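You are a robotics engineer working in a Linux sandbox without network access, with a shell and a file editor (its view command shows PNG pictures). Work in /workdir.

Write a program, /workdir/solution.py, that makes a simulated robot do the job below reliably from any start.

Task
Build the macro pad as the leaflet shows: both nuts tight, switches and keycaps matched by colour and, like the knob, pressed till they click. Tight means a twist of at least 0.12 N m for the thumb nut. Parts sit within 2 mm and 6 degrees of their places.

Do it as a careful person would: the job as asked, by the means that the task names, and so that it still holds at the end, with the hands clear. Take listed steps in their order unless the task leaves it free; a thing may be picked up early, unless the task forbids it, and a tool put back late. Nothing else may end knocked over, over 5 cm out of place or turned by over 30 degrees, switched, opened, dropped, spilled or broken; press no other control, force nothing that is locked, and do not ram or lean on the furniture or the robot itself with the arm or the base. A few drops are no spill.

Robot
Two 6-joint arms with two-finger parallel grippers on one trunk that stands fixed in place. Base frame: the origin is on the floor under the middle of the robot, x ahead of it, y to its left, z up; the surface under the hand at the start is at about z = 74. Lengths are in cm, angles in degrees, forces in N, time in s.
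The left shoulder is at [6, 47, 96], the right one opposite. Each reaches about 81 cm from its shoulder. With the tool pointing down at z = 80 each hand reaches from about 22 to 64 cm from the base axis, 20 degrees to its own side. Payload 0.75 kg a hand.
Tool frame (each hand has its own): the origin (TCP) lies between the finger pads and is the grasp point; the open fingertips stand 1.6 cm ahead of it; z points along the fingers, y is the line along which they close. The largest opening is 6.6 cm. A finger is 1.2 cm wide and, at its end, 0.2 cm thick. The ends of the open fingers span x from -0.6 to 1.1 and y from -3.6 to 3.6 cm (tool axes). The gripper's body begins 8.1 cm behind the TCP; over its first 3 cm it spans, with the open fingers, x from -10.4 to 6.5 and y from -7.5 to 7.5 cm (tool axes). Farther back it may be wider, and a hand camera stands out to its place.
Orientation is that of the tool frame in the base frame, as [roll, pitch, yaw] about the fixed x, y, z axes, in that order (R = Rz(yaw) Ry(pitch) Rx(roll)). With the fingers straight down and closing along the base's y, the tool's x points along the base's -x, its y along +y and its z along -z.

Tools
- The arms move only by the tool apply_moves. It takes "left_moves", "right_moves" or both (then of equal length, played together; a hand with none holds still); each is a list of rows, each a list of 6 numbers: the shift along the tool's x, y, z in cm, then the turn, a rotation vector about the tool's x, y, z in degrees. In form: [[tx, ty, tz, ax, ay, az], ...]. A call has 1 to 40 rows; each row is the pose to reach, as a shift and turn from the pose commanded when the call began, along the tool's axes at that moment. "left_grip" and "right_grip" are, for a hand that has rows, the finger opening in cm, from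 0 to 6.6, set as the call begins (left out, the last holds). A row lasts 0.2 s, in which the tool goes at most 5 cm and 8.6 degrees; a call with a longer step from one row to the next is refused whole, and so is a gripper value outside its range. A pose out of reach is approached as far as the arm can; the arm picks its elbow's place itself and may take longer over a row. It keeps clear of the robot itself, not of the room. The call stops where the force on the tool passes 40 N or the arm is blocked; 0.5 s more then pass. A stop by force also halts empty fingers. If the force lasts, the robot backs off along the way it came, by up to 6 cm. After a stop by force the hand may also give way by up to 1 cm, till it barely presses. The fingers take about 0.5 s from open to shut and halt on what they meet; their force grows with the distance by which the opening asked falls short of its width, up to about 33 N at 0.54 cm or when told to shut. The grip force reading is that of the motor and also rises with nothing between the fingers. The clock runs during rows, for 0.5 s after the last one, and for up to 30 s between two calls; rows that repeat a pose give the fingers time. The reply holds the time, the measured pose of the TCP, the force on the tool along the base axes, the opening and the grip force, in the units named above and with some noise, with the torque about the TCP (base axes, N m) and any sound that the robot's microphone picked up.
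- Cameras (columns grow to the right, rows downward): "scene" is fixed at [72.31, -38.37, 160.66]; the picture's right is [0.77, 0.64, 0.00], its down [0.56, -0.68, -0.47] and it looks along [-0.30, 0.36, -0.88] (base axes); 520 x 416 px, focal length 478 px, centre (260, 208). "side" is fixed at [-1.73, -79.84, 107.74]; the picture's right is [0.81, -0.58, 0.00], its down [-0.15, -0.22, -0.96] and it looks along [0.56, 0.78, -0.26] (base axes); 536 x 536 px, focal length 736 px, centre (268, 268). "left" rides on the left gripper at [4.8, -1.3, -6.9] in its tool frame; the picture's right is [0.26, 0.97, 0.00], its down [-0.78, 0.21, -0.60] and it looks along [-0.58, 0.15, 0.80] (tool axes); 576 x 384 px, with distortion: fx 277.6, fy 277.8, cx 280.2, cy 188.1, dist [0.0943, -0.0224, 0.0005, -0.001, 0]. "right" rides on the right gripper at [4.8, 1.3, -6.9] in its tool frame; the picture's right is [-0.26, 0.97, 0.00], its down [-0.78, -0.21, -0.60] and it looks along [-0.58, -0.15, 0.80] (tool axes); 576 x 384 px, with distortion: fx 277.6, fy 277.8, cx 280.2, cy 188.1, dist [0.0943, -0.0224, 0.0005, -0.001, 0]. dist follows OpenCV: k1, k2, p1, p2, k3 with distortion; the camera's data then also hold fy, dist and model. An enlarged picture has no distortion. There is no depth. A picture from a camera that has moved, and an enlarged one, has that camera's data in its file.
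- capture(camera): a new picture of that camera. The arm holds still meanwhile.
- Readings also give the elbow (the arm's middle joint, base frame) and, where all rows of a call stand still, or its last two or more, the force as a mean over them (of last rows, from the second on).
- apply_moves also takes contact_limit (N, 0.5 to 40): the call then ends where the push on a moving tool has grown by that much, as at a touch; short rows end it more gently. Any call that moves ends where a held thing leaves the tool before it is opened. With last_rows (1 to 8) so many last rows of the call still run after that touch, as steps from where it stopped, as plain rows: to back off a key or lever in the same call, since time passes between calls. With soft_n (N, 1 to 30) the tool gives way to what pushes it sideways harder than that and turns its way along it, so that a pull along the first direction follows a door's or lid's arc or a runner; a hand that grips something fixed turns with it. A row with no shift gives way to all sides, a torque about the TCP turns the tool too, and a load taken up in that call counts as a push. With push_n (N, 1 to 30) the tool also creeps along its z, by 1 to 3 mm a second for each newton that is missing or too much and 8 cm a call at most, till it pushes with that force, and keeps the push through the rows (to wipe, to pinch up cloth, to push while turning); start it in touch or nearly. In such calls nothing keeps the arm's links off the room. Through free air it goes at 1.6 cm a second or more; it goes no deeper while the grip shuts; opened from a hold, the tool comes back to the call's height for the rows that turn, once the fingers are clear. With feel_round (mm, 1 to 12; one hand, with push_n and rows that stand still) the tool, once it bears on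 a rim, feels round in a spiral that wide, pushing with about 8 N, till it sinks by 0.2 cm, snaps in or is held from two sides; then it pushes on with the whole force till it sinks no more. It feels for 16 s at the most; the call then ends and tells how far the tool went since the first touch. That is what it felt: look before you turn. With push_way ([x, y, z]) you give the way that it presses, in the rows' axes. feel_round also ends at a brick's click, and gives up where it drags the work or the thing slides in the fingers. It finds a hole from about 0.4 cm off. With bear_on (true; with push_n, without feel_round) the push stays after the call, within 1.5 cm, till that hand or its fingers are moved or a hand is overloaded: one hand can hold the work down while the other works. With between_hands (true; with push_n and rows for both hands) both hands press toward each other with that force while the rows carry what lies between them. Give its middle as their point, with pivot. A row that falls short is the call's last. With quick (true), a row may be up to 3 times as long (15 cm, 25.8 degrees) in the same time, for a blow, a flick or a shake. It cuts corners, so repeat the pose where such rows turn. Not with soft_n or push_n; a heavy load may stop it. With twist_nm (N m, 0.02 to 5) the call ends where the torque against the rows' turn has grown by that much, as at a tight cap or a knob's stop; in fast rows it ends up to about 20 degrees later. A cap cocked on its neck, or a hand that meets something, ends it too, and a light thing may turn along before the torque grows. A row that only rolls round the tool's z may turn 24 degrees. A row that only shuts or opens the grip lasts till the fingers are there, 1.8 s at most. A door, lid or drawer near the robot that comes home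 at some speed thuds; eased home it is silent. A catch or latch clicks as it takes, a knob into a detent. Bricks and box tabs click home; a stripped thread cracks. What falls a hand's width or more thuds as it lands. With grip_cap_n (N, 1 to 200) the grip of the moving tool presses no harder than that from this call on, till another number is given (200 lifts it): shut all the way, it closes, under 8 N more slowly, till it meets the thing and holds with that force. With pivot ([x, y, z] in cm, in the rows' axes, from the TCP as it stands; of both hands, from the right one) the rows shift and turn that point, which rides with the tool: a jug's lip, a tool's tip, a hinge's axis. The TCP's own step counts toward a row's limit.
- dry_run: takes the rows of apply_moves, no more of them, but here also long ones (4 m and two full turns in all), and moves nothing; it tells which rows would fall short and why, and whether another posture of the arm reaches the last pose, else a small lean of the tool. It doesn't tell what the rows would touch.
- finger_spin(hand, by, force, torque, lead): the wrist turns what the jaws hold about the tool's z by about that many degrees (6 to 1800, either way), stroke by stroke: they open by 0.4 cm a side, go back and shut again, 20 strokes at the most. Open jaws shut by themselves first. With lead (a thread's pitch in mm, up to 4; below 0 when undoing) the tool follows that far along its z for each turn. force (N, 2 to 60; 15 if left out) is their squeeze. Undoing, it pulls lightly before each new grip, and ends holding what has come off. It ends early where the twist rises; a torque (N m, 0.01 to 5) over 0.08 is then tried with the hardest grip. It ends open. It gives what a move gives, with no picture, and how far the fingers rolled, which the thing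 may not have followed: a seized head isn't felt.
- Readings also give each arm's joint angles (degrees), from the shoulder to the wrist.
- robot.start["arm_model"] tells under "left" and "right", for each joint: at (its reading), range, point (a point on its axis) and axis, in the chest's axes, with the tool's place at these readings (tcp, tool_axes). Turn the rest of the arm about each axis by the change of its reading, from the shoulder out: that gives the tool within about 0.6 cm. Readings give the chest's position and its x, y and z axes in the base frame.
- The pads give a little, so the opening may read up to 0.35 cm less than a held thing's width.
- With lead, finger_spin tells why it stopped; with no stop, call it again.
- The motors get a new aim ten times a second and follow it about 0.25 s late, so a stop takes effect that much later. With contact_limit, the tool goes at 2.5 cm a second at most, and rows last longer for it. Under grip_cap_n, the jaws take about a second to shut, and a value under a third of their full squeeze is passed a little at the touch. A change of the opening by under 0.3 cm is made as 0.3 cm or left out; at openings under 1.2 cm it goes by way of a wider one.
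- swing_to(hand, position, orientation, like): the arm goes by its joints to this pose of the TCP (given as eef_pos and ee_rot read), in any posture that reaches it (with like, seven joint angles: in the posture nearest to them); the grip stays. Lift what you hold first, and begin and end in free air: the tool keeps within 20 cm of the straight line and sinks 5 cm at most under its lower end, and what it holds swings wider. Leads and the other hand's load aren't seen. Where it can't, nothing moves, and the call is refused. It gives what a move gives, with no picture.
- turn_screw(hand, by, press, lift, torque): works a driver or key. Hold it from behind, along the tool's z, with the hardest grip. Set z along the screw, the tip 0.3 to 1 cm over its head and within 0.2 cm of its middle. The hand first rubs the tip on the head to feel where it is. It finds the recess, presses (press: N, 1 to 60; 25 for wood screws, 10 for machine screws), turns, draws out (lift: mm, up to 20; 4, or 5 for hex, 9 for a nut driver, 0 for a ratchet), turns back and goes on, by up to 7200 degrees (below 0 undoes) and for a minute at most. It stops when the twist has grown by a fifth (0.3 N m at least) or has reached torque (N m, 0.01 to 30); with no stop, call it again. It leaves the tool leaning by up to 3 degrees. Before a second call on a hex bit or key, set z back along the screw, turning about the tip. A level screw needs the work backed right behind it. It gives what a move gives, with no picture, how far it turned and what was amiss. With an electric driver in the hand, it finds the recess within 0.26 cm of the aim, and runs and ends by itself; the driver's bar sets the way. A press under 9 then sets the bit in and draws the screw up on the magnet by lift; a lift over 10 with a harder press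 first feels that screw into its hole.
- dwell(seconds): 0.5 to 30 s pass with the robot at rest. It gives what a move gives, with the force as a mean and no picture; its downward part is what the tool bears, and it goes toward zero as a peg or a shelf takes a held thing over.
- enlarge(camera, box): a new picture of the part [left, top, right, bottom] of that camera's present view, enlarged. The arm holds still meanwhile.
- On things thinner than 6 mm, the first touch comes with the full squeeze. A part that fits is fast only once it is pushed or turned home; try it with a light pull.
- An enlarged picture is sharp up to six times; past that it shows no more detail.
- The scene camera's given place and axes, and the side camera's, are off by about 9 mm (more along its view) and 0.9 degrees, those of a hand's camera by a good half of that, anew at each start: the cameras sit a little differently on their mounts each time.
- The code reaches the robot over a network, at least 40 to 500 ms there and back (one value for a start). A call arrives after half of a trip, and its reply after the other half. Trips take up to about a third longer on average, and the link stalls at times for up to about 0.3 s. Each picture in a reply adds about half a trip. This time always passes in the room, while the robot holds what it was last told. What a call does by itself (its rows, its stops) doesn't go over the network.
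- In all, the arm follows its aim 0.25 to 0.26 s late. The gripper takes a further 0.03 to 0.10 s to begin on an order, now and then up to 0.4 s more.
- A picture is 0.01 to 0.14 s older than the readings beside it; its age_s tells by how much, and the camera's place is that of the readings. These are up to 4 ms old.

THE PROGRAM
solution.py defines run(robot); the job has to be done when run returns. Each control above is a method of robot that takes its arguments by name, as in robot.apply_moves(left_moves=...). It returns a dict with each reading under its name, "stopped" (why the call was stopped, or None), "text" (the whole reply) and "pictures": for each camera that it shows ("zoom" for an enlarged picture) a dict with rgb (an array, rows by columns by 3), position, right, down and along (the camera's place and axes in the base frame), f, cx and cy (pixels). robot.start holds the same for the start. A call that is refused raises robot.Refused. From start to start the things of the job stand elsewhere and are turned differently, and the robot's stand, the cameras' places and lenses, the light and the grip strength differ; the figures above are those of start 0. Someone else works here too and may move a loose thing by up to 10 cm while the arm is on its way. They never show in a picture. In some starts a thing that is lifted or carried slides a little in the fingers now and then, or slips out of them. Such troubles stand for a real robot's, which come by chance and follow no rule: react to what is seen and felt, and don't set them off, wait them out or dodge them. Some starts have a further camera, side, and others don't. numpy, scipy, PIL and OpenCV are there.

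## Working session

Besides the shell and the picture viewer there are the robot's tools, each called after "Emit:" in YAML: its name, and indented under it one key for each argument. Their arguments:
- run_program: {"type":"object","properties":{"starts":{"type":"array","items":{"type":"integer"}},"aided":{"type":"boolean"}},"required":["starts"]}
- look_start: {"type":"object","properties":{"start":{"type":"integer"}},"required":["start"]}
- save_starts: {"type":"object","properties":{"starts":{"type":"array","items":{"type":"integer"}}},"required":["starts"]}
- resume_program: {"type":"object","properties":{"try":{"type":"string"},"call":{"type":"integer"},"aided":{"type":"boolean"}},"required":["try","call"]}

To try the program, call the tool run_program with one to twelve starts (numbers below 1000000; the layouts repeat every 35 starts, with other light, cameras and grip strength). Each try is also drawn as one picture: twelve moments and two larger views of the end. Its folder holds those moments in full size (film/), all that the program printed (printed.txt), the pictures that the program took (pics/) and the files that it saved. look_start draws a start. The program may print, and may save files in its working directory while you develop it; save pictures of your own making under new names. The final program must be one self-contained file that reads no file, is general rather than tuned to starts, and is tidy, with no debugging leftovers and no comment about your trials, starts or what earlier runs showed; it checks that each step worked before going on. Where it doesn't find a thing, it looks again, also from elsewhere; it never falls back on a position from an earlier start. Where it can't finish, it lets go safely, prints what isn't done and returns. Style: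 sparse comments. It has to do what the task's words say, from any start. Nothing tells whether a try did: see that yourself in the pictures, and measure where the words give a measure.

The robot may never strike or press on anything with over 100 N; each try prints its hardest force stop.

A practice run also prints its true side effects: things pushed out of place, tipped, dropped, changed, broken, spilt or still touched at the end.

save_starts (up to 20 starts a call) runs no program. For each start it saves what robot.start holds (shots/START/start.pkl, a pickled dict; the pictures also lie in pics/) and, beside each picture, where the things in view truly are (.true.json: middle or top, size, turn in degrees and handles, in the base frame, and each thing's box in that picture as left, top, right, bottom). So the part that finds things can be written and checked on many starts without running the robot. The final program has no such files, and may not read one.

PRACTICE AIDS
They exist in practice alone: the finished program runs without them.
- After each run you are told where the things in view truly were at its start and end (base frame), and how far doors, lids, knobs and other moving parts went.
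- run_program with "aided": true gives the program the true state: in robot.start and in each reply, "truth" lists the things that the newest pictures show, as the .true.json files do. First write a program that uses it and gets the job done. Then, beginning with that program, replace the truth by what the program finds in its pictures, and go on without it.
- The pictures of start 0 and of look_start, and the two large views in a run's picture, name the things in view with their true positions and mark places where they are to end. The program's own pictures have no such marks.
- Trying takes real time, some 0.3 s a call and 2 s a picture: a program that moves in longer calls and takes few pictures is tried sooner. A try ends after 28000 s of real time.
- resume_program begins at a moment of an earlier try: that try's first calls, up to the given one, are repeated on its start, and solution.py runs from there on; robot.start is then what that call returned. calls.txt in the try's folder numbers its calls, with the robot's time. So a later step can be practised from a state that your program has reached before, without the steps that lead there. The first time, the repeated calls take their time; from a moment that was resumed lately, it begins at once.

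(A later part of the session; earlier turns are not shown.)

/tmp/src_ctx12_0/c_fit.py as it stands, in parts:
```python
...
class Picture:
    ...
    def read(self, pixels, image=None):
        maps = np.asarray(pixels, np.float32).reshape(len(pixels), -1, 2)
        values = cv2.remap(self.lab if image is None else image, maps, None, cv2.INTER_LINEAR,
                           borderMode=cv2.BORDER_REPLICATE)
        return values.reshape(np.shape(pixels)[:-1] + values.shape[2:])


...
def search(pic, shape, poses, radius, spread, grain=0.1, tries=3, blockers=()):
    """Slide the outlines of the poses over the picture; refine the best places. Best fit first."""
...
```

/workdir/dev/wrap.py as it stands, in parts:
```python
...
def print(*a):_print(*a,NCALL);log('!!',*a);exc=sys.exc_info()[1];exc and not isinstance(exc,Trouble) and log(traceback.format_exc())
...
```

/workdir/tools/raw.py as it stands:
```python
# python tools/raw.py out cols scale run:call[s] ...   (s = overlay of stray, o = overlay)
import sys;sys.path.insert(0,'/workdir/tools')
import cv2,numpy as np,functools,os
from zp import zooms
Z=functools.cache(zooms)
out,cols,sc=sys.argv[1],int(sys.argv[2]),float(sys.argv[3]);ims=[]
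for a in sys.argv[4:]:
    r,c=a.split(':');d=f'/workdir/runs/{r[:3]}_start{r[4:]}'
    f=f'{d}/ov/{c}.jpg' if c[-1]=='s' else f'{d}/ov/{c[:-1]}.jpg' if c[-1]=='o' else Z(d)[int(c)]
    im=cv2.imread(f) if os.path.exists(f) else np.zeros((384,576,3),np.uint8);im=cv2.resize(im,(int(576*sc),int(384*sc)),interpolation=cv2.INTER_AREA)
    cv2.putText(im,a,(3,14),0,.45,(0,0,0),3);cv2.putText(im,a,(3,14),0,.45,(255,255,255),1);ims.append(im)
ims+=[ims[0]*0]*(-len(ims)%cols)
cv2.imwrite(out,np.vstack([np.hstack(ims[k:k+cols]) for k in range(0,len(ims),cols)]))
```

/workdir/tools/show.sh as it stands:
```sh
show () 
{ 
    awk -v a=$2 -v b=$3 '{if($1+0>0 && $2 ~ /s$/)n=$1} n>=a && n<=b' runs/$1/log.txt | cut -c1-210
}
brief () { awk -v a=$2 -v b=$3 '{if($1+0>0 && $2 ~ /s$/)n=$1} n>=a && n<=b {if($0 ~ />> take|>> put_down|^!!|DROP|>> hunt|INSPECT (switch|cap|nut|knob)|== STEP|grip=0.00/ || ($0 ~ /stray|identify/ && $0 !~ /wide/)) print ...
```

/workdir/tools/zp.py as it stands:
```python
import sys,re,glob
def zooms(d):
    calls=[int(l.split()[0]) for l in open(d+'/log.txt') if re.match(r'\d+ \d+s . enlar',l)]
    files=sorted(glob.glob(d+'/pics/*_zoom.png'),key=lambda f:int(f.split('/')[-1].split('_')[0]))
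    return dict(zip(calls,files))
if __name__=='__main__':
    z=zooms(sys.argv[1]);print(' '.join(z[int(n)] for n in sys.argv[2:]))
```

```bash
cd /workdir; . tools/show.sh; show 050_start217 205 240 | cut -c1-170; echo; show 050_start207 183 212 | cut -c1-170 | grep -v "apply 2r"
```

```text
205 370s l apply 17r -> [42.81, 1.85, 81.52] F[-6.1, 7.4, 0.6] Tz0.05 w5.72 g27.8 
206 371s l apply 3r grip=6.60 -> [38.79, -2.25, 81.72] F[-5.8, 8.8, 0.1] Tz0.08 w6.6 g0.0 
207 373s l apply 3r grip=0.00 -> [38.99, -2.37, 81.79] F[2.4, -2.4, 2.2] Tz0.07 w0.0 g20.6 
## DROP plate [39.69 -1.   81.44] 
!! the plate: injected drop
>> recover [325]
208 374s l apply 1r -> [38.89, -2.31, 81.67] F[5.6, -6.2, -1.5] Tz0.0 w0.0 g20.7 
209 375s l apply 2r grip=2.60 -> [38.79, -2.21, 81.53] F[-1.4, 1.7, -0.7] Tz0.01 w2.6 g0.0 
210 377s l apply 5r -> [38.73, -2.11, 82.94] F[-1.2, -0.3, -3.3] Tz0.0 w2.6 g0.1 
<< recover 
211 382s l apply 24r grip=6.60 -> [38.11, 6.58, 92.88] F[5.7, -6.7, 0.2] Tz-0.02 w6.6 g0.0 
212 382s l enlar camera=left box=[127, 0, 430, 202] 
      search pad 0.81 871 [-0.02  0.06  0.07  0.55  0.25 15.96] 
      fit pad 0.8 1453 [-0.    0.01 -0.    0.22  0.02  0.  ] 
213 388s l apply 20r grip=3.00 -> [39.52, 5.81, 85.09] F[0.7, -1.1, 0.9] Tz-0.08 w3.0 g0.1 
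214 388s l enlar camera=left box=[72, 0, 491, 279] 
      search pad 0.89 138 [-0.05 -0.02  0.02  0.06  0.24  0.11] 
      fit pad 0.9 230 [-0.   -0.   -0.01  0.07  0.05 -0.01] 
   INSPECT plate 0.29 [-0.1  -0.14 -0.04  1.04 -0.34 -0.67] 
>> locate plate  [337]
<< locate plate
>> take plate way(right a180 l0 sl0 p0 o6.6 c0.4 [24. -3.]) [337]
215 393s l apply 21r -> [25.81, 39.03, 98.02] F[3.8, -1.9, 0.7] Tz0.08 w3.0 g0.0 
216 398s r apply 22r grip=6.60 -> [39.47, -2.31, 88.86] F[-0.9, -1.1, 1.4] Tz0.04 w6.57 g0.0 
217 398s r enlar camera=right box=[92, 0, 458, 243] 
      search plate 0.29 562 [ 0.01 -0.42  0.19 -0.95 -0.51  3.6 ] 
      fit plate 0.29 938 [ 0.01  0.    0.03 -0.01 -0.17 -0.01] 
218 404s r apply 22r -> [25.27, -39.75, 98.43] F[3.0, 1.8, 1.2] Tz-0.01 w6.57 g0.0 
219 409s l apply 20r grip=6.60 -> [37.48, 3.91, 103.27] F[-5.1, 6.3, -2.3] Tz-0.01 w6.6 g0.1 
220 409s l enlar camera=left box=[95, 0, 464, 246] 
      search plate 0.82 325 [ 4.79  3.05 -0.9  -0.02  0.09 20.88] 
      fit plate 0.91 324 [-0.   -0.   -0.   -0.07  0.1   0.02] 
      fit plate 0.9 324 [ 0.   -0.01  0.01 -0.06  0.07  0.04] 
      fit plate 0.9 324 [ 0.01 -0.01  0.03 -0.1  -0.13 -0.12] 
      fit plate 0.9 324 [-0.   -0.   -0.01 -0.09  0.17  0.05] 
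      fit plate 0.66 318 [-0.05  0.05 -0.23  0.94 -0.8  -0.14] 
      fit plate 0.66 319 [-0.04  0.04 -0.15  1.02 -0.29 -0.03] 
      fit plate 0.67 332 [ 0.02  0.01 -0.05  0.49  0.08  0.09] 
      fit plate 0.66 319 [-0.07  0.11 -0.35  2.29 -1.62 -0.69] 
      fit plate 0.61 340 [-0.22  0.14 -0.68  0.91  2.44  0.05] 
      fit plate 0.59 299 [ 0.13 -0.09  0.51 -2.89 -0.77 -0.11] 
      fit plate 0.54 357 [-0.06  0.01 -0.05  0.5   0.26  0.22] 
      fit plate 0.55 290 [ 0.13 -0.06  0.29 -1.28  0.27  0.17] 
      fit plate 0.5 259 [-0.12  0.08 -0.41  3.53  1.91  0.16] 
      fit plate 0.53 332 [-0.04  0.01 -0.08 -0.4   0.61 -0.01] 
      fit plate 0.91 540 [-0.    0.   -0.    0.08  0.01  0.  ] 
<< take False
>> locate plate  [349]
<< locate plate
>> take plate way(right a180 l28 sl28 p0 o6.6 c21.1 [24. -3.]) [349]
221 414s l apply 20r -> [25.93, 39.08, 97.79] F[3.1, -1.5, 0.5] Tz0.07 w6.6 g0.1 
222 420s r apply 25r grip=6.60 -> [41.44, -1.48, 81.71] F[-3.2, -4.8, 0.8] Tz-0.02 w6.57 g0.1 
223 420s r enlar camera=right box=[102, 0, 460, 239] 
      search plate 0.97 513 [ 0.03  0.19 -0.07 -0.37 -0.14  5.22] 
      fit plate 0.97 854 [0. 0. 0. 0. 0. 0.] 
224 424s r apply 12r -> [44.48, -0.12, 77.27] F[-5.1, -6.1, 6.6] Tz0.04 w6.56 g0.1 
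225 425s r apply 2r -> [44.64, -0.07, 77.26] F[-3.0, -2.2, 9.2] Tz0.18 w6.54 g0.1 
226 426s r apply 2r -> [44.65, -0.07, 77.25] F[-4.0, -2.9, 11.3] Tz0.04 w6.57 g0.0 
227 427s r apply 2r -> [44.62, -0.16, 77.25] F[-0.5, 2.3, 4.3] Tz-0.03 w6.6 g0.6 
228 428s r apply 2r -> [44.67, -0.14, 77.27] F[-0.4, 2.9, 6.2] Tz0.02 w6.6 g0.2 
      sink 1.78 [ 0.06 -0.51 -1.78] [0.77 0.54 0.08]
!! the plate: the fingers do not get down beside the part
>> recover [361]
229 429s r apply 1r -> [44.62, -0.13, 77.3] F[-0.8, 1.5, 0.5] Tz-0.01 w6.58 g0.6 
230 431s r apply 7r -> [44.42, -0.47, 80.1] F[0.9, 1.4, -2.4] Tz-0.04 w6.57 g0.0 
<< recover 
231 438s r apply 28r -> [25.38, -39.87, 98.53] F[2.2, 2.0, 0.8] Tz-0.04 w6.57 g0.2 
232 442s l apply 19r grip=6.60 -> [38.09, 6.42, 92.84] F[-4.8, 6.0, -0.6] Tz0.06 w6.6 g0.0 
233 442s l enlar camera=left box=[128, 0, 432, 202] 
      search pad 0.81 869 [-0.    0.02  0.03  0.63 -0.36 15.8 ] 
      fit pad 0.81 1441 [ 0.    0.01 -0.    0.22 -0.09 -0.01] 
234 448s l apply 20r grip=3.00 -> [39.45, 5.91, 84.98] F[-0.2, 0.8, 1.4] Tz-0.06 w3.0 g0.0 
235 448s l enlar camera=left box=[68, 0, 488, 280] 
      search pad 0.91 134 [ 0.03 -0.02  0.03 -0.11  0.3   0.1 ] 
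      fit pad 0.91 228 [-0.   -0.   -0.    0.08 -0.01  0.01] 
   INSPECT plate 0.3 [-0.12 -0.14  0.06  1.   -1.66 -0.71] 
>> locate plate  [373]
<< locate plate
>> take plate way(left a180 l28 sl28 p0 o6.6 c20.8 [31. 23.]) [373]
236 451s l apply 10r grip=6.60 -> [40.74, -0.31, 81.48] F[-4.7, 8.7, 1.1] Tz-0.06 w6.6 g0.1 
237 451s l enlar camera=left box=[85, 0, 468, 255] 
      search plate 0.98 479 [-0.13 -0.18 -0.02  0.38  0.38  4.94] 
      fit plate 0.98 796 [-0. -0. -0. -0. -0.  0.] 
238 454s l apply 12r -> [43.74, 0.76, 77.19] F[-5.3, 7.2, 5.8] Tz0.09 w6.6 g0.1 
239 456s l apply 2r -> [43.77, 0.73, 77.17] F[-2.3, -4.2, 12.4] Tz0.18 w6.6 g0.0 
240 457s l apply 2r -> [43.75, 0.73, 77.18] F[0.6, -7.0, 7.6] Tz0.14 w6.6 g0.1 
      sink 1.81 [ 0.18  0.45 -1.81] [-0.66  0.37 -0.34]
!! the plate: the fingers do not get down beside the part
>> recover [379]

183 352s l apply 3r grip=0.00 -> [40.75, 14.72, 81.11] F[1.2, -1.2, -1.6] Tz0.0 w0.0 g26.0 
## DROP plate [41.23 16.06 81.08] over pad
!! the plate: injected drop
>> recover [267]
184 353s l apply 1r -> [40.89, 14.67, 81.11] F[2.7, -2.1, 0.0] Tz0.06 w0.0 g26.3 
186 356s l apply 5r -> [40.96, 14.65, 82.86] F[-0.5, -0.2, -2.4] Tz0.03 w2.59 g0.1 
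<< recover 
187 361s l apply 19r grip=6.60 -> [39.2, 8.06, 92.15] F[-3.6, 5.9, -0.6] Tz0.06 w6.59 g0.0 
188 361s l enlar camera=left box=[127, 0, 431, 202] 
      search pad 0.78 896 [-0.01 -0.03 -0.03 -0.22 -0.59 16.15] 
      fit pad 0.78 1487 [ 0.   -0.   -0.   -0.14 -0.11  0.01] 
189 365s l apply 15r grip=3.00 -> [39.62, 7.08, 84.78] F[0.4, 1.8, 1.8] Tz0.05 w3.01 g0.1 
190 365s l enlar camera=left box=[76, 0, 479, 268] 
      search pad 0.93 143 [ 0.01  0.01 -0.03 -0.07  0.16 -0.07] 
      fit pad 0.93 240 [-0.   -0.   -0.   -0.09 -0.02 -0.  ] 
   INSPECT plate 0.24 [-0.13  0.1  -0.17 -0.95  0.41  0.08] 
>> locate plate  [278]
<< locate plate
>> take plate way(left a0 l0 sl0 p1 o6.6 c0.5 None) [278]
191 372s l apply 25r grip=6.60 -> [40.87, 14.87, 88.13] F[1.5, -1.3, -1.3] Tz-0.05 w6.59 g0.0 
192 372s l enlar camera=left box=[88, 0, 464, 251] 
      search plate 0.33 470 [-1.54  0.7  -0.42 -3.93 -1.76  0.96] 
      fit plate 0.33 777 [ 0.02  0.    0.01 -0.47  1.02  0.46] 
193 375s l apply 11r grip=6.60 -> [39.33, 18.93, 102.78] F[0.1, -0.8, -3.1] Tz0.03 w6.59 g0.0 
194 375s l enlar camera=left box=[92, 0, 464, 247] 
      search plate 0.91 351 [  1.99   2.07   0.49 -16.23   1.07  -5.95] 
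      fit plate 0.82 351 [-0.   -0.    0.01 -0.46  0.    0.09] 
      fit plate 0.82 351 [-0.   -0.    0.01 -0.46  0.02  0.09] 
      fit plate 0.91 352 [-0.01 -0.01  0.02 -1.05  0.17 -0.09] 
      fit plate 0.9 352 [-0.01 -0.01  0.01 -1.13  0.13 -0.1 ] 
      fit plate 0.73 324 [ 0.02  0.   -0.07 -0.27  0.55  0.12] 
      fit plate 0.74 332 [ 0.03  0.01  0.12  0.71  0.53 -0.29] 
      fit plate 0.73 333 [ 0.09  0.08  0.38  3.84 -0.55 -0.83] 
      fit plate 0.65 237 [ 0.01  0.   -0.07  0.17  0.71  0.08] 
      fit plate 0.65 279 [-0.16 -0.03  0.6  -1.8   2.59 -0.08] 
      fit plate 0.66 319 [ 0.03  0.04 -0.01  4.61 -1.31 -0.09] 
      fit plate 0.59 335 [-0.09 -0.11  0.49 -2.01 -0.31  0.17] 
      fit plate 0.56 294 [-0.06  0.01  0.34  3.96 -1.51  0.18] 
      fit plate 0.53 302 [-0.01  0.1  -0.19  5.6  -3.27 -0.62] 
      fit plate 0.44 277 [-0.1  -0.03  0.08 -3.25 -0.01  0.25] 
      fit plate 0.91 586 [ 0.    0.   -0.01 -0.11 -0.02 -0.01] 
<< take False
>> locate plate  [285]
<< locate plate
>> take plate way(left a0 l0 sl0 p1 o6.6 c0.7 None) [285]
195 380s l apply 13r grip=6.60 -> [43.1, 19.28, 83.07] F[0.5, -0.9, 2.2] Tz0.02 w6.59 g0.0 
196 380s l enlar camera=left box=[92, 0, 471, 252] 
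      search plate 0.95 528 [-0.02 -0.   -0.07 -1.06 -0.56  4.86] 
      fit plate 0.95 877 [ 0.    0.   -0.   -0.   -0.01 -0.  ] 
197 383s l apply 12r -> [42.72, 17.45, 77.98] F[-2.8, 1.9, 1.7] Tz-0.01 w6.59 g0.1 
      sink 1.37 [-0.06 -0.   -1.37] [ 0.03  0.02 -0.07]
!! the plate: the fingers do not get down beside the part
>> recover [292]
201 388s l apply 1r -> [42.78, 17.48, 77.74] F[0.3, 0.5, 2.3] Tz0.03 w6.59 g0.0 
202 390s l apply 8r -> [42.82, 17.48, 81.69] F[1.0, -0.1, -2.6] Tz0.0 w6.59 g0.1 
<< recover 
203 394s l apply 17r grip=6.60 -> [39.2, 7.99, 92.21] F[-2.9, 2.9, -1.0] Tz0.06 w6.59 g0.0 
204 394s l enlar camera=left box=[129, 0, 432, 202] 
      search pad 0.77 898 [-0.   -0.03 -0.01 -0.23 -0.6  16.19] 
      fit pad 0.78 1487 [ 0.   -0.    0.   -0.08 -0.1   0.01] 
205 399s l apply 15r grip=3.00 -> [39.55, 7.12, 84.73] F[-1.5, 2.8, 0.9] Tz0.05 w3.01 g0.0 
206 399s l enlar camera=left box=[78, 0, 481, 269] 
      search pad 0.92 142 [-0.    0.01 -0.05 -0.06  0.11 -0.1 ] 
      fit pad 0.93 237 [-0.   -0.   -0.   -0.07 -0.01  0.01] 
   INSPECT plate 0.24 [-0.13  0.1  -0.17  0.06  0.49 -0.07] 
>> locate plate  [300]
<< locate plate
>> take plate way(left a0 l0 sl0 p1 o6.6 c6.7 None) [300]
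207 406s l apply 26r grip=6.60 -> [43.06, 19.59, 83.08] F[2.5, -2.9, -2.4] Tz-0.08 w6.59 g0.1 
208 406s l enlar camera=left box=[91, 0, 467, 250] 
      search plate 0.96 526 [ 0.01  0.01 -0.02  0.03  0.01  4.97] 
      fit plate 0.96 876 [ 0.    0.    0.    0.01 -0.    0.  ] 
209 409s l apply 12r -> [42.72, 17.47, 77.97] F[-3.9, 2.8, 2.4] Tz-0.03 w6.59 g0.0 
      sink 1.41 [-0.13  0.12 -1.41] [-0.18 -0.06 -0.14]
!! the plate: the fingers do not get down beside the part
>> recover [309]
```

```bash
cd /workdir && python tools/raw.py /tmp/m.png 3 0.9 050_217:220o 050_217:223o 050_207:194o 050_207:196o 050_215:152o 050_215:154o; . tools/show.sh; show 050_start215 138 156 | cut -c1-190
```

```text
138 252s l apply 12r -> [33.29, 8.47, 76.68] F[-1.2, 1.1, 1.7] Tz0.0 w6.61 g0.0 
139 253s l apply 2r -> [33.27, 8.27, 76.7] F[0.8, -1.2, -0.9] Tz0.02 w6.61 g0.1 
140 254s l apply 2r -> [33.3, 8.18, 76.54] F[-1.1, 1.4, 1.2] Tz-0.08 w6.61 g0.1 
141 255s l apply 2r -> [33.28, 8.22, 76.36] F[-1.5, 0.9, 1.8] Tz-0.03 w6.61 g0.0 
142 256s l apply 2r -> [33.26, 8.27, 76.13] F[-0.6, 1.5, 2.0] Tz-0.02 w6.61 g0.1 
143 257s l apply 2r -> [33.27, 8.26, 75.94] F[-1.8, 0.8, 1.8] Tz-0.03 w6.61 g0.1 
144 258s l apply 2r -> [33.25, 8.29, 75.88] F[-0.7, 2.0, 1.7] Tz-0.03 w6.61 g0.0 
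      sink 0.06 [-0.01 -0.02 -0.06] [-0.08  0.4  -0.13]
145 260s l apply 3r grip=0.00 -> [33.28, 8.25, 75.85] F[-2.6, 2.2, 4.4] Tz0.0 w5.13 g24.8 
146 261s l apply 5r -> [33.26, 8.35, 78.76] F[-1.3, 0.5, -2.9] Tz0.02 w5.13 g25.0 
<< take True
>> offer  [259]
147 265s l apply 15r -> [45.65, 5.49, 80.67] F[0.2, -1.2, 0.8] Tz0.02 w0.0 g13.6 stopped in row 11 (left hand): the held thing left the tool; the commanded pose is now the
!! the board: stopped in row 11 (left hand): the held thing left the tool; the commanded pose is now the
>> recover [261]
148 266s l apply 1r -> [45.65, 5.49, 80.68] F[5.0, -4.9, -1.3] Tz-0.07 w0.0 g13.4 
149 267s l apply 2r grip=2.60 -> [45.64, 5.48, 80.68] F[4.0, -4.0, -1.4] Tz-0.07 w2.58 g0.1 
150 269s l apply 6r -> [45.53, 5.51, 83.07] F[3.2, -1.9, -2.3] Tz-0.02 w2.58 g0.0 
<< recover 
151 273s l apply 17r grip=6.60 -> [41.27, 9.41, 93.1] F[5.7, -5.6, -0.1] Tz-0.04 w6.61 g0.2 
152 273s l enlar camera=left box=[131, 0, 433, 201] 
      search case 0.58 512 [-0.02  0.01 -0.02  0.35 -0.04 16.06] 
      fit case 0.6 854 [ 0.    0.01  0.01  0.26 -0.05  0.04] 
153 277s l apply 14r grip=3.00 -> [42.02, 8.62, 84.61] F[-1.3, 0.1, 1.5] Tz0.0 w3.0 g0.1 
154 277s l enlar camera=left box=[70, 0, 486, 277] 
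      search case 0.5 231 [ 0.07  0.02  0.02  0.18 -0.26 -0.17] 
      fit case 0.48 413 [ 0.    0.   -0.    0.1  -0.06 -0.03] 
!! the board: the pad is not where it was
>> recover [269]
155 278s l apply 1r -> [42.06, 8.58, 84.6] F[3.6, -3.0, -0.3] Tz-0.1 w3.0 g0.0 
156 280s l apply 4r -> [41.94, 8.61, 84.96] F[0.2, 0.3, -3.3] Tz-0.01 w3.0 g0.1 
<< recover 
```

View /tmp/m.png

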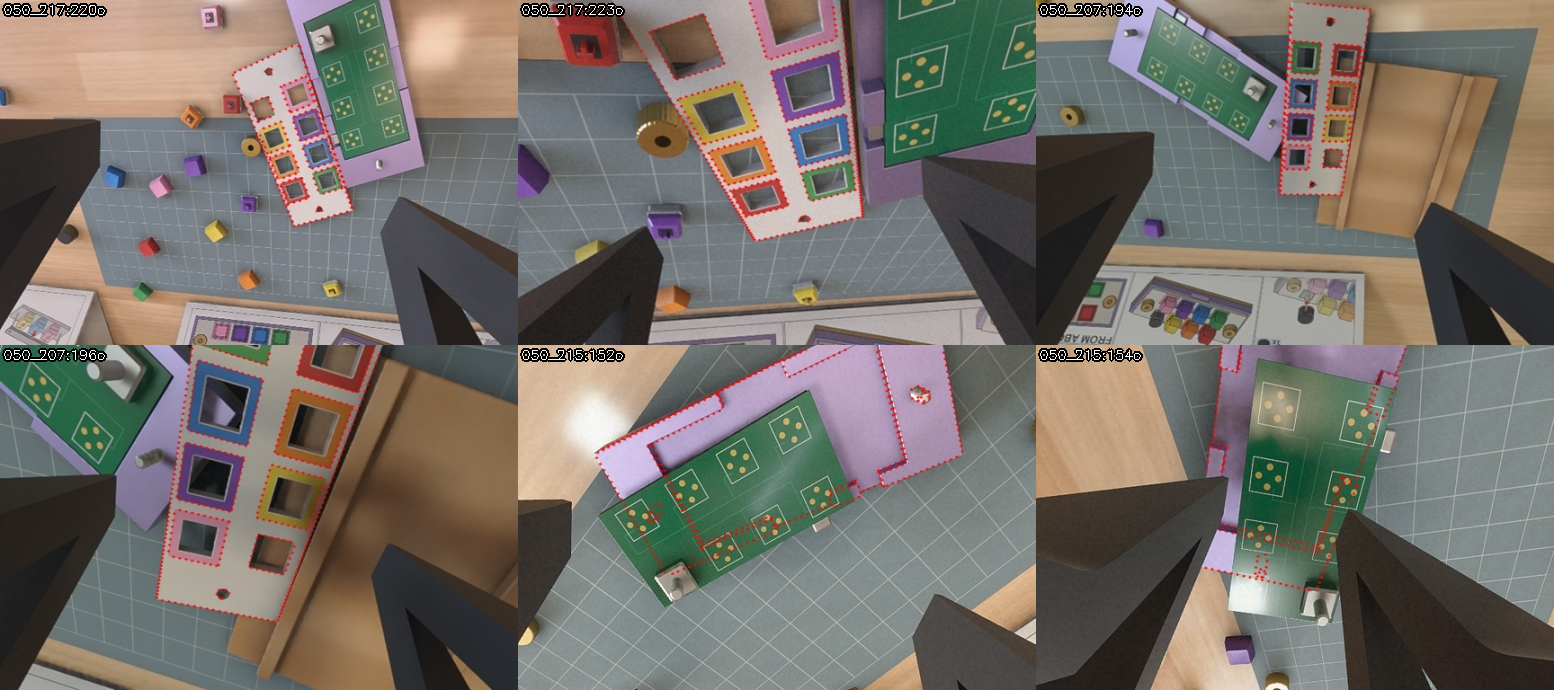

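```bash
cd /workdir && . tools/show.sh; show 050_start216 126 182 | cut -c1-150 | grep -v "apply 2r\|fit board 0.[2-7]"; echo; show 050_start209 178 225 | cut -c1-150 | grep -v "apply 2r\|fit board 0.[2-7]"
```

```text
126 227s l apply 21r grip=6.53 -> [44.59, 4.74, 87.75] F[-5.2, 5.6, 0.1] Tz0.08 w6.5 g0.0 
127 227s l enlar camera=left box=[106, 0, 470, 242] 
      search board 0.2 302 [-1.25 -0.24  0.59 -9.04  6.29  9.32] 
128 231s l apply 15r grip=6.60 -> [43.45, 9.56, 102.8] F[4.3, -4.1, 0.1] Tz-0.08 w6.5 g0.1 
129 231s l enlar camera=left box=[96, 0, 467, 247] 
      search board 0.6 146 [-4.87 -0.81 -0.66  1.96 -0.03 -2.9 ] 
      fit board 0.19 242 [ 0.04 -0.05  0.4  -7.36 -0.82  0.08] 
<< take False
>> locate board  [223]
<< locate board
>> take board way(left a180 l0 sl0 p1 o6.5 c0.5 None) [223]
130 235s l apply 12r grip=6.53 -> [41.04, 4.33, 83.04] F[1.1, 0.4, 1.6] Tz-0.04 w6.5 g0.0 
131 235s l enlar camera=left box=[109, 0, 470, 240] 
      search board 0.88 297 [-0.52 -0.08 -0.02 -2.54  5.51  5.58] 
      fit board 0.88 495 [ 0.    0.    0.    0.09 -0.   -0.01] 
132 238s l apply 12r -> [40.59, 4.19, 76.86] F[0.6, 0.4, 2.3] Tz-0.04 w6.5 g0.2 
      sink -0.1 [ 0.07 -0.07  0.1 ] [ 0.28 -0.06 -0.03]
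138 245s l apply 3r grip=0.00 -> [40.61, 4.25, 75.67] F[-0.5, 1.1, 3.5] Tz0.0 w5.1 g33.1 
139 247s l apply 5r -> [40.5, 4.36, 78.28] F[2.5, -1.5, -3.9] Tz0.02 w5.1 g32.7 
<< take True
>> offer  [232]
140 250s l apply 15r -> [44.44, 22.46, 80.35] F[5.3, -4.3, -2.8] Tz-0.03 w5.1 g33.3 
141 250s l enlar camera=left box=[0, 0, 576, 384] 
      fit board 0.87 285 [ 0.   -0.01 -0.01  0.19  0.17  0.11] 
142 250s l enlar camera=left box=[0, 0, 576, 384] 
      search case 0.74 122 [-0.01  0.06  0.05 -0.2   0.11 -0.16] 
      fit case 0.73 200 [ 0.   -0.   -0.   -0.04  0.02 -0.04] 
143 253s l apply 7r -> [47.11, 15.65, 80.36] F[-4.8, 4.0, 0.4] Tz-0.02 w5.1 g32.9 
144 255s l apply 6r -> [47.34, 15.42, 77.82] F[-4.7, 2.7, 0.7] Tz0.04 w5.1 g33.0 
      sink 0.8 [-0.06  0.04 -0.8 ] [-0.29  0.07  0.12]
150 261s l apply 4r -> [47.32, 15.49, 77.47] F[0.2, 0.3, -1.1] Tz-0.05 w5.1 g33.2 
      sink 0.75 [-0.02 -0.04 -0.75] [ 0.13 -0.05  0.04]
156 268s l apply 4r -> [47.55, 15.34, 77.73] F[2.5, -2.7, -2.7] Tz0.0 w5.1 g32.9 
      sink 0.79 [-0.03  0.02 -0.79] [ 0.18 -0.01  0.02]
166 279s l apply 4r -> [47.37, 15.41, 77.61] F[4.6, -5.3, -2.5] Tz-0.07 w5.1 g33.2 
      sink 0.78 [-0.04  0.04 -0.78] [-0.04 -0.15  0.07]
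173 288s l apply 12r -> [44.54, 22.33, 80.4] F[5.6, -2.3, -2.3] Tz0.07 w5.1 g33.0 
174 288s l enlar camera=left box=[0, 0, 576, 384] 
      fit board 0.87 285 [-0.   -0.    0.    0.09  0.2   0.01] 
175 288s l enlar camera=left box=[0, 0, 576, 384] 
      search case 0.73 133 [ 0.06  0.01 -0.02 -0.2  -0.05  0.2 ] 
      fit case 0.74 223 [-0.   -0.    0.   -0.05 -0.   -0.01] 
176 290s l apply 7r -> [47.16, 15.57, 80.37] F[-5.4, 3.8, -0.1] Tz-0.08 w5.1 g33.0 
177 292s l apply 6r -> [47.28, 15.45, 77.82] F[-4.9, 3.6, 1.1] Tz-0.07 w5.1 g32.9 

178 289s l apply 22r grip=3.00 -> [47.9, 14.5, 84.25] F[-2.1, 0.7, 1.1] Tz-0.08 w3.01 g0.0 
179 289s l enlar camera=left box=[98, 0, 487, 259] 
      search case 0.85 239 [ 0.03  0.03 -0.01  0.17 -0.39  0.02] 
      fit case 0.86 395 [ 0.    0.   -0.    0.04 -0.04  0.  ] 
   INSPECT board 0.31 [-0.13 -0.04  0.48  1.12  1.07  0.09] 
>> locate board  [278]
<< locate board
>> take board way(left a0 l0 sl0 p1 o6.5 c0.8 None) [279]
180 292s l apply 9r grip=6.53 -> [41.48, 19.76, 87.3] F[3.0, -2.8, -1.3] Tz0.06 w6.51 g0.0 
181 292s l enlar camera=left box=[116, 0, 469, 235] 
      search board 0.26 344 [ 0.63 -1.41  0.62 -0.98  4.09 10.66] 
182 295s l apply 15r grip=6.60 -> [39.79, 23.58, 102.17] F[0.9, -0.7, -2.3] Tz0.07 w6.51 g0.1 
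183 295s l enlar camera=left box=[94, 0, 464, 246] 
      search board 0.87 169 [-1.93  0.44 -0.83 -0.3  -0.84 24.76] 
      fit board 0.87 276 [ 0.   -0.   -0.02  0.02 -0.64  0.1 ] 
<< take False
>> locate board  [284]
<< locate board
>> take board way(left a0 l0 sl0 p1 o6.5 c0.7 None) [284]
184 299s l apply 13r grip=6.53 -> [39.46, 20.08, 82.73] F[-0.7, 1.7, 2.0] Tz-0.06 w6.51 g0.1 
185 299s l enlar camera=left box=[117, 0, 470, 235] 
      search board 0.86 335 [ 0.04  0.04 -0.06  0.18  1.04  4.84] 
      fit board 0.86 564 [-0.    0.   -0.    0.03 -0.03  0.  ] 
186 302s l apply 12r -> [39.63, 20.13, 76.73] F[-1.7, -0.8, 1.1] Tz0.04 w6.51 g0.0 
      sink 0.01 [ 0.14  0.   -0.01] [ 0.24  0.06 -0.  ]
193 309s l apply 3r grip=0.00 -> [39.49, 20.22, 75.66] F[-2.6, 1.2, 3.8] Tz0.01 w5.11 g33.0 
194 311s l apply 5r -> [39.48, 20.2, 78.6] F[0.4, -0.4, -3.1] Tz0.01 w5.11 g33.1 
<< take True
>> offer  [294]
195 314s l apply 12r -> [42.12, 19.57, 80.3] F[-3.3, 3.8, 1.0] Tz-0.06 w5.11 g32.8 
196 314s l enlar camera=left box=[0, 0, 576, 384] 
      fit board 0.83 324 [-0.01  0.04 -0.01 -0.3   0.31  0.13] 
197 314s l enlar camera=left box=[0, 0, 559, 372] 
      search case 0.68 153 [ 0.17  0.01 -0.01 -0.56 -0.07 -0.18] 
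      fit case 0.68 260 [-0.    0.    0.   -0.12  0.03  0.01] 
198 316s l apply 7r -> [47.72, 14.59, 80.4] F[-5.6, 4.9, 0.6] Tz-0.07 w5.11 g33.2 
199 318s l apply 6r -> [47.69, 14.68, 77.61] F[-3.2, 1.5, 1.9] Tz0.1 w5.11 g32.7 
      sink 0.81 [-0.1   0.07 -0.81] [-0.66 -0.01  0.06]
207 326s l apply 4r -> [47.92, 14.59, 77.79] F[-2.4, 2.2, -0.9] Tz-0.05 w5.11 g33.1 
      sink 0.75 [-0.09 -0.01 -0.75] [-0.27  0.06  0.04]
214 333s l apply 4r -> [47.92, 14.55, 77.66] F[3.0, -3.3, -2.6] Tz0.02 w5.11 g33.0 
      sink 0.82 [-0.13  0.08 -0.82] [-0.49 -0.01  0.08]
221 340s l apply 4r -> [47.71, 14.58, 77.52] F[6.0, -3.7, -2.2] Tz0.03 w5.11 g33.0 
      sink 0.75 [-0.09  0.09 -0.75] [-0.48  0.16 -0.17]
225 346s l apply 12r -> [42.34, 19.71, 80.53] F[4.0, -2.7, -2.5] Tz0.1 w5.11 g33.0 
```

```bash
cd /workdir && python tools/raw.py /tmp/m.png 3 0.9 050_216:141o 050_216:142o 050_216:175o 050_209:196o 050_209:197o 050_209:179o; . tools/show.sh; show 050_start216 144 156 | cut -c1-150; show 050_start209 282 345 | cut -c1-150 | grep -v "apply 2r\|fit board 0.[2-7]"
```

```text
144 255s l apply 6r -> [47.34, 15.42, 77.82] F[-4.7, 2.7, 0.7] Tz0.04 w5.1 g33.0 
145 256s l apply 2r -> [47.42, 15.35, 77.81] F[-0.6, -0.1, 0.8] Tz0.02 w5.1 g33.0 
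146 257s l apply 2r -> [47.44, 15.35, 77.64] F[1.8, -1.2, 1.3] Tz-0.01 w5.1 g32.7 
147 258s l apply 2r -> [47.38, 15.39, 77.47] F[-1.6, 0.7, 1.3] Tz-0.03 w5.1 g32.5 
148 259s l apply 2r -> [47.37, 15.4, 77.42] F[-2.4, 2.0, 5.5] Tz-0.03 w5.1 g33.2 
149 260s l apply 2r -> [47.37, 15.4, 77.42] F[-3.1, 3.4, 7.2] Tz0.06 w5.1 g32.5 
      sink 0.8 [-0.06  0.04 -0.8 ] [-0.29  0.07  0.12]
150 261s l apply 4r -> [47.32, 15.49, 77.47] F[0.2, 0.3, -1.1] Tz-0.05 w5.1 g33.2 
151 262s l apply 2r -> [47.28, 15.51, 77.37] F[-4.1, 3.7, 3.6] Tz0.01 w5.1 g32.8 
152 263s l apply 2r -> [47.29, 15.5, 77.36] F[-5.1, 4.2, 4.4] Tz0.03 w5.1 g33.2 
153 264s l apply 2r -> [47.3, 15.49, 77.37] F[-5.0, 4.0, 4.3] Tz-0.03 w5.1 g33.0 
154 266s l apply 2r -> [47.32, 15.48, 77.36] F[-3.4, 3.2, 5.7] Tz-0.03 w5.1 g33.0 
155 266s l apply 2r -> [47.33, 15.47, 77.36] F[-3.3, 2.9, 6.6] Tz-0.04 w5.1 g32.7 
      sink 0.75 [-0.02 -0.04 -0.75] [ 0.13 -0.05  0.04]
156 268s l apply 4r -> [47.55, 15.34, 77.73] F[2.5, -2.7, -2.7] Tz0.0 w5.1 g32.9 
      sink 0.81 [-0.1   0.17 -0.81] [-0.24 -0.14  0.05]
!! the board: the board does not enter its place
>> recover [384]
283 405s l apply 1r -> [48.1, 14.32, 77.41] F[0.7, -1.1, -1.5] Tz0.02 w5.11 g32.8 
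284 407s l apply 8r -> [47.95, 14.39, 80.97] F[-0.2, -0.4, -2.9] Tz-0.04 w5.11 g33.1 
>> put_down  [387]
285 412s l apply 21r -> [37.43, 29.54, 78.56] F[-0.6, 0.1, 2.0] Tz0.0 w5.11 g33.2 
286 412s l enlar camera=left box=[0, 0, 576, 384] 
      fit board 0.83 329 [ 0.    0.01  0.   -0.14 -0.23 -0.  ] 
287 414s l apply 6r -> [37.54, 29.49, 76.09] F[0.0, -0.4, 1.7] Tz0.04 w5.11 g32.9 
      sink 0.27 [-0.11  0.12 -0.27] [-0.    0.21 -0.3 ]
291 418s l apply 1r -> [37.61, 29.49, 75.69] F[-1.2, 1.5, 1.3] Tz-0.06 w5.11 g32.5 
293 421s l apply 7r -> [37.79, 29.41, 79.24] F[0.1, -1.0, -3.0] Tz-0.02 w6.4 g0.0 
<< put_down 
<< recover 
294 425s l apply 17r grip=6.60 -> [47.52, 15.33, 91.58] F[-6.0, 4.5, -0.4] Tz0.05 w6.4 g0.0 
295 425s l enlar camera=left box=[129, 0, 431, 201] 
      search case 0.65 714 [-0.12 -0.13 -0.04 -0.45 -0.14 16.27] 
      fit case 0.7 954 [ 0.    0.02  0.02  0.01 -0.1   0.07] 
296 430s l apply 22r grip=3.00 -> [47.88, 14.56, 84.14] F[1.2, -0.8, 1.4] Tz-0.05 w3.01 g0.1 
297 430s l enlar camera=left box=[96, 0, 488, 261] 
      search case 0.84 259 [-0.03  0.06  0.01  0.18 -0.27 -0.02] 
      fit case 0.85 431 [ 0.    0.   -0.    0.07 -0.03 -0.01] 
   INSPECT board 0.3 [-0.13 -0.05  0.46  1.24  0.84  0.03] 
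>> locate board  [403]
<< locate board
>> take board way(left a0 l0 sl0 p1 o6.5 c0.0 None) [403]
298 434s l apply 18r grip=6.53 -> [37.8, 29.39, 82.85] F[3.7, -1.8, -2.0] Tz0.02 w6.51 g0.1 
299 434s l enlar camera=left box=[117, 0, 469, 234] 
      search board 0.85 331 [-0.02 -0.04  0.    0.16  0.36  4.91] 
      fit board 0.85 553 [-0.   -0.    0.   -0.01  0.01 -0.  ] 
300 437s l apply 12r -> [37.69, 29.47, 76.55] F[0.5, 1.0, 1.7] Tz-0.09 w6.51 g0.0 
      sink 0.05 [-0.01 -0.04 -0.05] [0.02 0.16 0.41]
306 444s l apply 3r grip=0.00 -> [37.79, 29.41, 75.73] F[-1.4, 1.3, 3.6] Tz0.0 w5.11 g32.8 
307 445s l apply 5r -> [37.8, 29.42, 78.73] F[-0.1, 0.6, -3.8] Tz-0.05 w5.11 g33.1 
<< take True
>> offer  [412]
308 450s l apply 21r -> [42.42, 19.75, 80.36] F[-2.3, 4.0, 0.7] Tz-0.04 w5.11 g32.6 
309 450s l enlar camera=left box=[0, 0, 576, 384] 
      fit board 0.84 326 [ 0.06  0.04 -0.   -0.21  0.19 -0.3 ] 
310 450s l enlar camera=left box=[0, 0, 568, 379] 
      search case 0.66 143 [ 0.22 -0.06 -0.02 -0.5  -0.29 -0.11] 
      fit case 0.68 240 [ 0.   -0.   -0.01 -0.16 -0.19  0.08] 
311 452s l apply 7r -> [47.79, 14.74, 80.39] F[-3.6, 3.1, 1.4] Tz0.03 w5.11 g32.9 
312 454s l apply 6r -> [48.05, 14.53, 78.03] F[-4.9, 3.5, 1.5] Tz0.09 w5.11 g33.1 
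      sink 0.82 [-0.21  0.11 -0.82] [ 0.03 -0.04  0.  ]
323 465s l apply 4r -> [48.1, 14.59, 77.52] F[5.6, -4.9, -2.9] Tz-0.05 w5.11 g32.6 
      sink 0.82 [-0.13  0.03 -0.82] [ 0.11 -0.04  0.01]
331 473s l apply 4r -> [48.11, 14.63, 77.62] F[3.7, -3.5, -1.9] Tz-0.01 w5.11 g33.4 
      sink 0.8 [-0.08  0.09 -0.8 ] [-0.1  -0.07  0.02]
337 479s l apply 4r -> [48.06, 14.63, 77.73] F[5.7, -4.5, -2.7] Tz-0.08 w5.11 g33.0 
      sink 0.8 [-0.16  0.06 -0.8 ] [-0.17 -0.09 -0.03]
```

View /tmp/m.png

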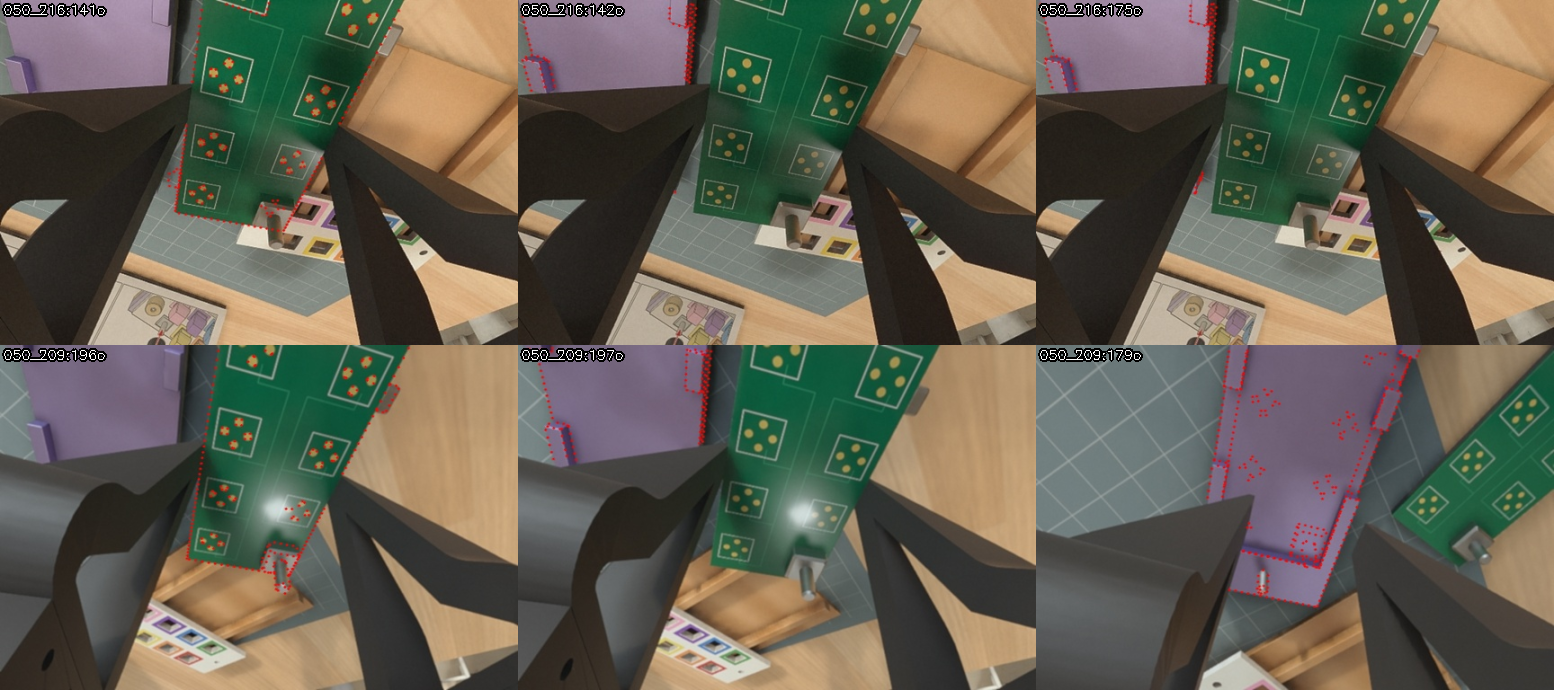

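```bash
cd /workdir && cat > /tmp/t2.py <<'EOF'
import re,glob,numpy as np
np.set_printoptions(precision=2,suppress=True,linewidth=200)
for d in sorted(glob.glob('runs/0[345][089]_*')+glob.glob('runs/046_*')):
    if d[5:8] not in('039','040','048','049','050'):continue
    try:L=open(d+'/log.txt').read().split('\n')
    except:continue
    i=0
    while i<len(L):
        if L[i].startswith('>> offer') and re.match(r'\s+fit (board|plate)',next((l for l in L[i:i+6] if 'fit ' in l),'')):
            kind=next(l for l in L[i:i+6] if 'fit ' in l).split()[1]
            j=i+1;n=0;pads=[];sinks=[]
            while j<len(L) and not L[j].startswith(('<< offer','!!')):
                if 'sink' in L[j]:n+=1;sinks.append(L[j])
                if re.match(r'\s+search (case|pad)',L[j]):pads.append(L[j])
                j+=1
            ok=L[j].startswith('<<') if j<len(L) else False
            after=next((l for l in L[j:j+25] if re.match(r'\s+search (case|pad)',l)),'') if ok else ''
            v=lambda l:np.array(re.search(r'\[([^\]]*)\]',l)[1].split(),float) if l else None
            if pads:print(d[5:],kind,'n',n,'ok' if ok else 'FAIL','aside',pads[0].split()[2:4],v(pads[0])[[0,1,5]],'after',None if not after else v(after)[[0,1,5]],'miss',v(sinks[-1])[:2] if sinks else '')
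            i=j
        i+=1
EOF
python /tmp/t2.py > /tmp/o2.txt; grep -c . /tmp/o2.txt; awk '{print $2,$4,$5}' /tmp/o2.txt | sort | uniq -c; grep -v " n 1 " /tmp/o2.txt; echo; grep " n 1 " /tmp/o2.txt | shuf -n 14 --random-source=/tmp/o2.txt
```

```text
122
     42 board 1 ok
      4 board 10 FAIL
      7 board 2 ok
      4 board 3 ok
      2 board 4 ok
      3 board 5 ok
      1 board 8 ok
     50 plate 1 ok
      2 plate 10 FAIL
      2 plate 2 ok
      1 plate 4 ok
      1 plate 5 ok
      1 plate 6 ok
      1 plate 8 ok
      1 plate 9 ok
039_start70 board n 3 ok aside ['0.7', '219'] [-0.06  0.03 -0.31] after [-0.05 -0.03  0.22] miss [ 0.03 -0.03]
039_start78 board n 3 ok aside ['0.76', '186'] [ 0.04  0.04 -0.05] after [ 0.01 -0.05  0.11] miss [ 0.05 -0.02]
039_start82 board n 3 ok aside ['0.76', '220'] [-0.01  0.1  -0.33] after [ 0.   -0.01  0.22] miss [0.03 0.04]
039_start83 plate n 4 ok aside ['0.67', '274'] [-0.04  0.11 -0.05] after [ 0.06 -0.13  0.05] miss [-0.03  0.07]
039_start88 board n 2 ok aside ['0.75', '146'] [ 0.04 -0.08  0.13] after [-0.06  0.01 -0.11] miss [-0.07  0.05]
040_start131 board n 2 ok aside ['0.78', '137'] [-0.01 -0.01 -0.02] after [-0.02 -0.01 -0.03] miss [-0.05 -0.  ]
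040_start139 plate n 8 ok aside ['0.75', '243'] [ 0.11 -0.06 -0.2 ] after [-0.07  0.07 -0.15] miss [-0.05  0.02]
048_start141 board n 2 ok aside ['0.71', '238'] [-0.08  0.03  0.11] after [ 0.04 -0.06 -0.12] miss [-0.02  0.04]
048_start144 board n 5 ok aside ['0.61', '142'] [0.06 0.04 0.18] after [-0.03 -0.04 -0.06] miss [-0.06  0.02]
048_start145 board n 2 ok aside ['0.72', '166'] [ 0.06  0.14 -1.1 ] after [-0.07 -0.01 -0.07] miss [-0.   -0.01]
048_start150 board n 4 ok aside ['0.75', '192'] [ 0.05 -0.03  0.  ] after [-0.03 -0.02 -0.07] miss [-0.03 -0.  ]
048_start151 board n 4 ok aside ['0.72', '150'] [0.   0.02 0.15] after [ 0.08  0.01 -0.03] miss [ 0.   -0.05]
048_start156 plate n 2 ok aside ['0.76', '239'] [-0.    0.    0.27] after [ 0.02  0.07 -0.31] miss [-0.11  0.03]
049_start180 board n 5 ok aside ['0.7', '232'] [0.06 0.04 0.07] after [-0.03 -0.05 -0.11] miss [-0.02  0.06]
049_start180 plate n 2 ok aside ['0.78', '240'] [0.08 0.04 0.02] after [-0.06  0.19 -0.48] miss [-0.03 -0.04]
049_start190 board n 2 ok aside ['0.66', '160'] [0.01 0.02 0.25] after [-0.    0.02 -0.02] miss [-0.06  0.04]
049_start197 board n 3 ok aside ['0.7', '176'] [-0.11  0.01 -1.25] after [ 0.06 -0.    0.  ] miss [0.02 0.08]
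049_start205 plate n 10 FAIL aside ['0.72', '283'] [ 0.06 -0.04 -0.14] after None miss [-0.16  0.04]
050_start208 board n 2 ok aside ['0.71', '201'] [ 0.05 -0.04 -0.19] after [-0.03  0.06  0.14] miss [-0.01  0.03]
050_start209 board n 10 FAIL aside ['0.68', '153'] [ 0.17  0.01 -0.18] after None miss [-0.1   0.17]
050_start209 board n 8 ok aside ['0.66', '143'] [ 0.22 -0.06 -0.11] after [-0.16  0.03  0.09] miss [-0.02  0.03]
050_start209 plate n 10 FAIL aside ['0.73', '276'] [ 0.19  0.03 -0.25] after None miss [-0.08  0.07]
050_start209 plate n 6 ok aside ['0.71', '302'] [ 0.21  0.02 -0.38] after [-0.17  0.02  0.21] miss [0.07 0.03]
050_start210 plate n 9 ok aside ['0.81', '130'] [ 0.09 -0.1   0.49] after [-0.06  0.09 -0.04] miss [-0.12  0.09]
050_start212 board n 5 ok aside ['0.68', '159'] [-0.02 -0.01  0.02] after [-0.04 -0.   -0.14] miss [-0.03  0.02]
050_start214 plate n 5 ok aside ['0.75', '325'] [-0.03  0.09 -0.14] after [-0.04 -0.11  0.21] miss [-0.    0.01]
050_start216 board n 10 FAIL aside ['0.74', '122'] [-0.01  0.06 -0.16] after None miss [-0.03 -0.05]
050_start216 board n 10 FAIL aside ['0.73', '129'] [ 0.01 -0.01 -0.04] after None miss [0.03 0.01]
050_start216 board n 10 FAIL aside ['0.73', '112'] [-0.    0.01 -0.17] after None miss [-0.16  0.11]
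050_start216 board n 2 ok aside ['0.79', '251'] [ 0.02  0.05 -0.07] after [ 0.04 -0.02  0.03] miss [-0.06  0.02]

040_start121 plate n 1 ok aside ['0.69', '368'] [-0.03  0.06  0.06] after [ 0.1  -0.01 -0.09] miss [-0.07  0.07]
048_start141 plate n 1 ok aside ['0.77', '363'] [0.09 0.02 0.01] after [-0.01 -0.03 -0.09] miss [-0.02 -0.04]
050_start206 plate n 1 ok aside ['0.76', '281'] [-0.02 -0.03  0.2 ] after [ 0.01  0.03 -0.15] miss [ 0.03 -0.07]
039_start78 plate n 1 ok aside ['0.87', '283'] [ 0.03  0.08 -0.23] after [ 0.01 -0.09  0.11] miss [ 0.05 -0.02]
048_start162 board n 1 ok aside ['0.72', '236'] [ 0.02 -0.03 -0.21] after [-0.03  0.01 -0.01] miss [-0.05  0.05]
050_start206 board n 1 ok aside ['0.69', '171'] [-0.04 -0.03 -0.17] after [-0.05  0.    0.06] miss [ 0.   -0.01]
048_start151 plate n 1 ok aside ['0.71', '177'] [-0.04  0.02 -0.08] after [0.07 0.04 0.15] miss [0.   0.03]
039_start87 plate n 1 ok aside ['0.72', '337'] [-0.06  0.07 -0.12] after [-0.63 -0.1   0.2 ] miss [-0.04  0.04]
039_start82 plate n 1 ok aside ['0.73', '277'] [-0.01 -0.03 -0.09] after [0.01 0.03 0.06] miss [0.02 0.02]
040_start136 plate n 1 ok aside ['0.75', '241'] [0.   0.05 0.11] after [ 0.01 -0.02 -0.08] miss [-0.08  0.03]
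039_start87 board n 1 ok aside ['0.7', '175'] [-0.01  0.05 -0.2 ] after [-0.01  0.    0.31] miss [-0.02  0.06]
048_start155 board n 1 ok aside ['0.74', '152'] [ 0.01 -0.06  0.07] after [ 0.01  0.07 -0.23] miss [-0.07 -0.01]
048_start165 plate n 1 ok aside ['0.83', '326'] [-0.03  0.09 -0.13] after [ 0.02  0.31 -1.44] miss [-0.04  0.02]
050_start216 plate n 1 ok aside ['0.69', '261'] [-0.07  0.02 -0.06] after [0.02 0.   0.14] miss [-0.09  0.03]
```

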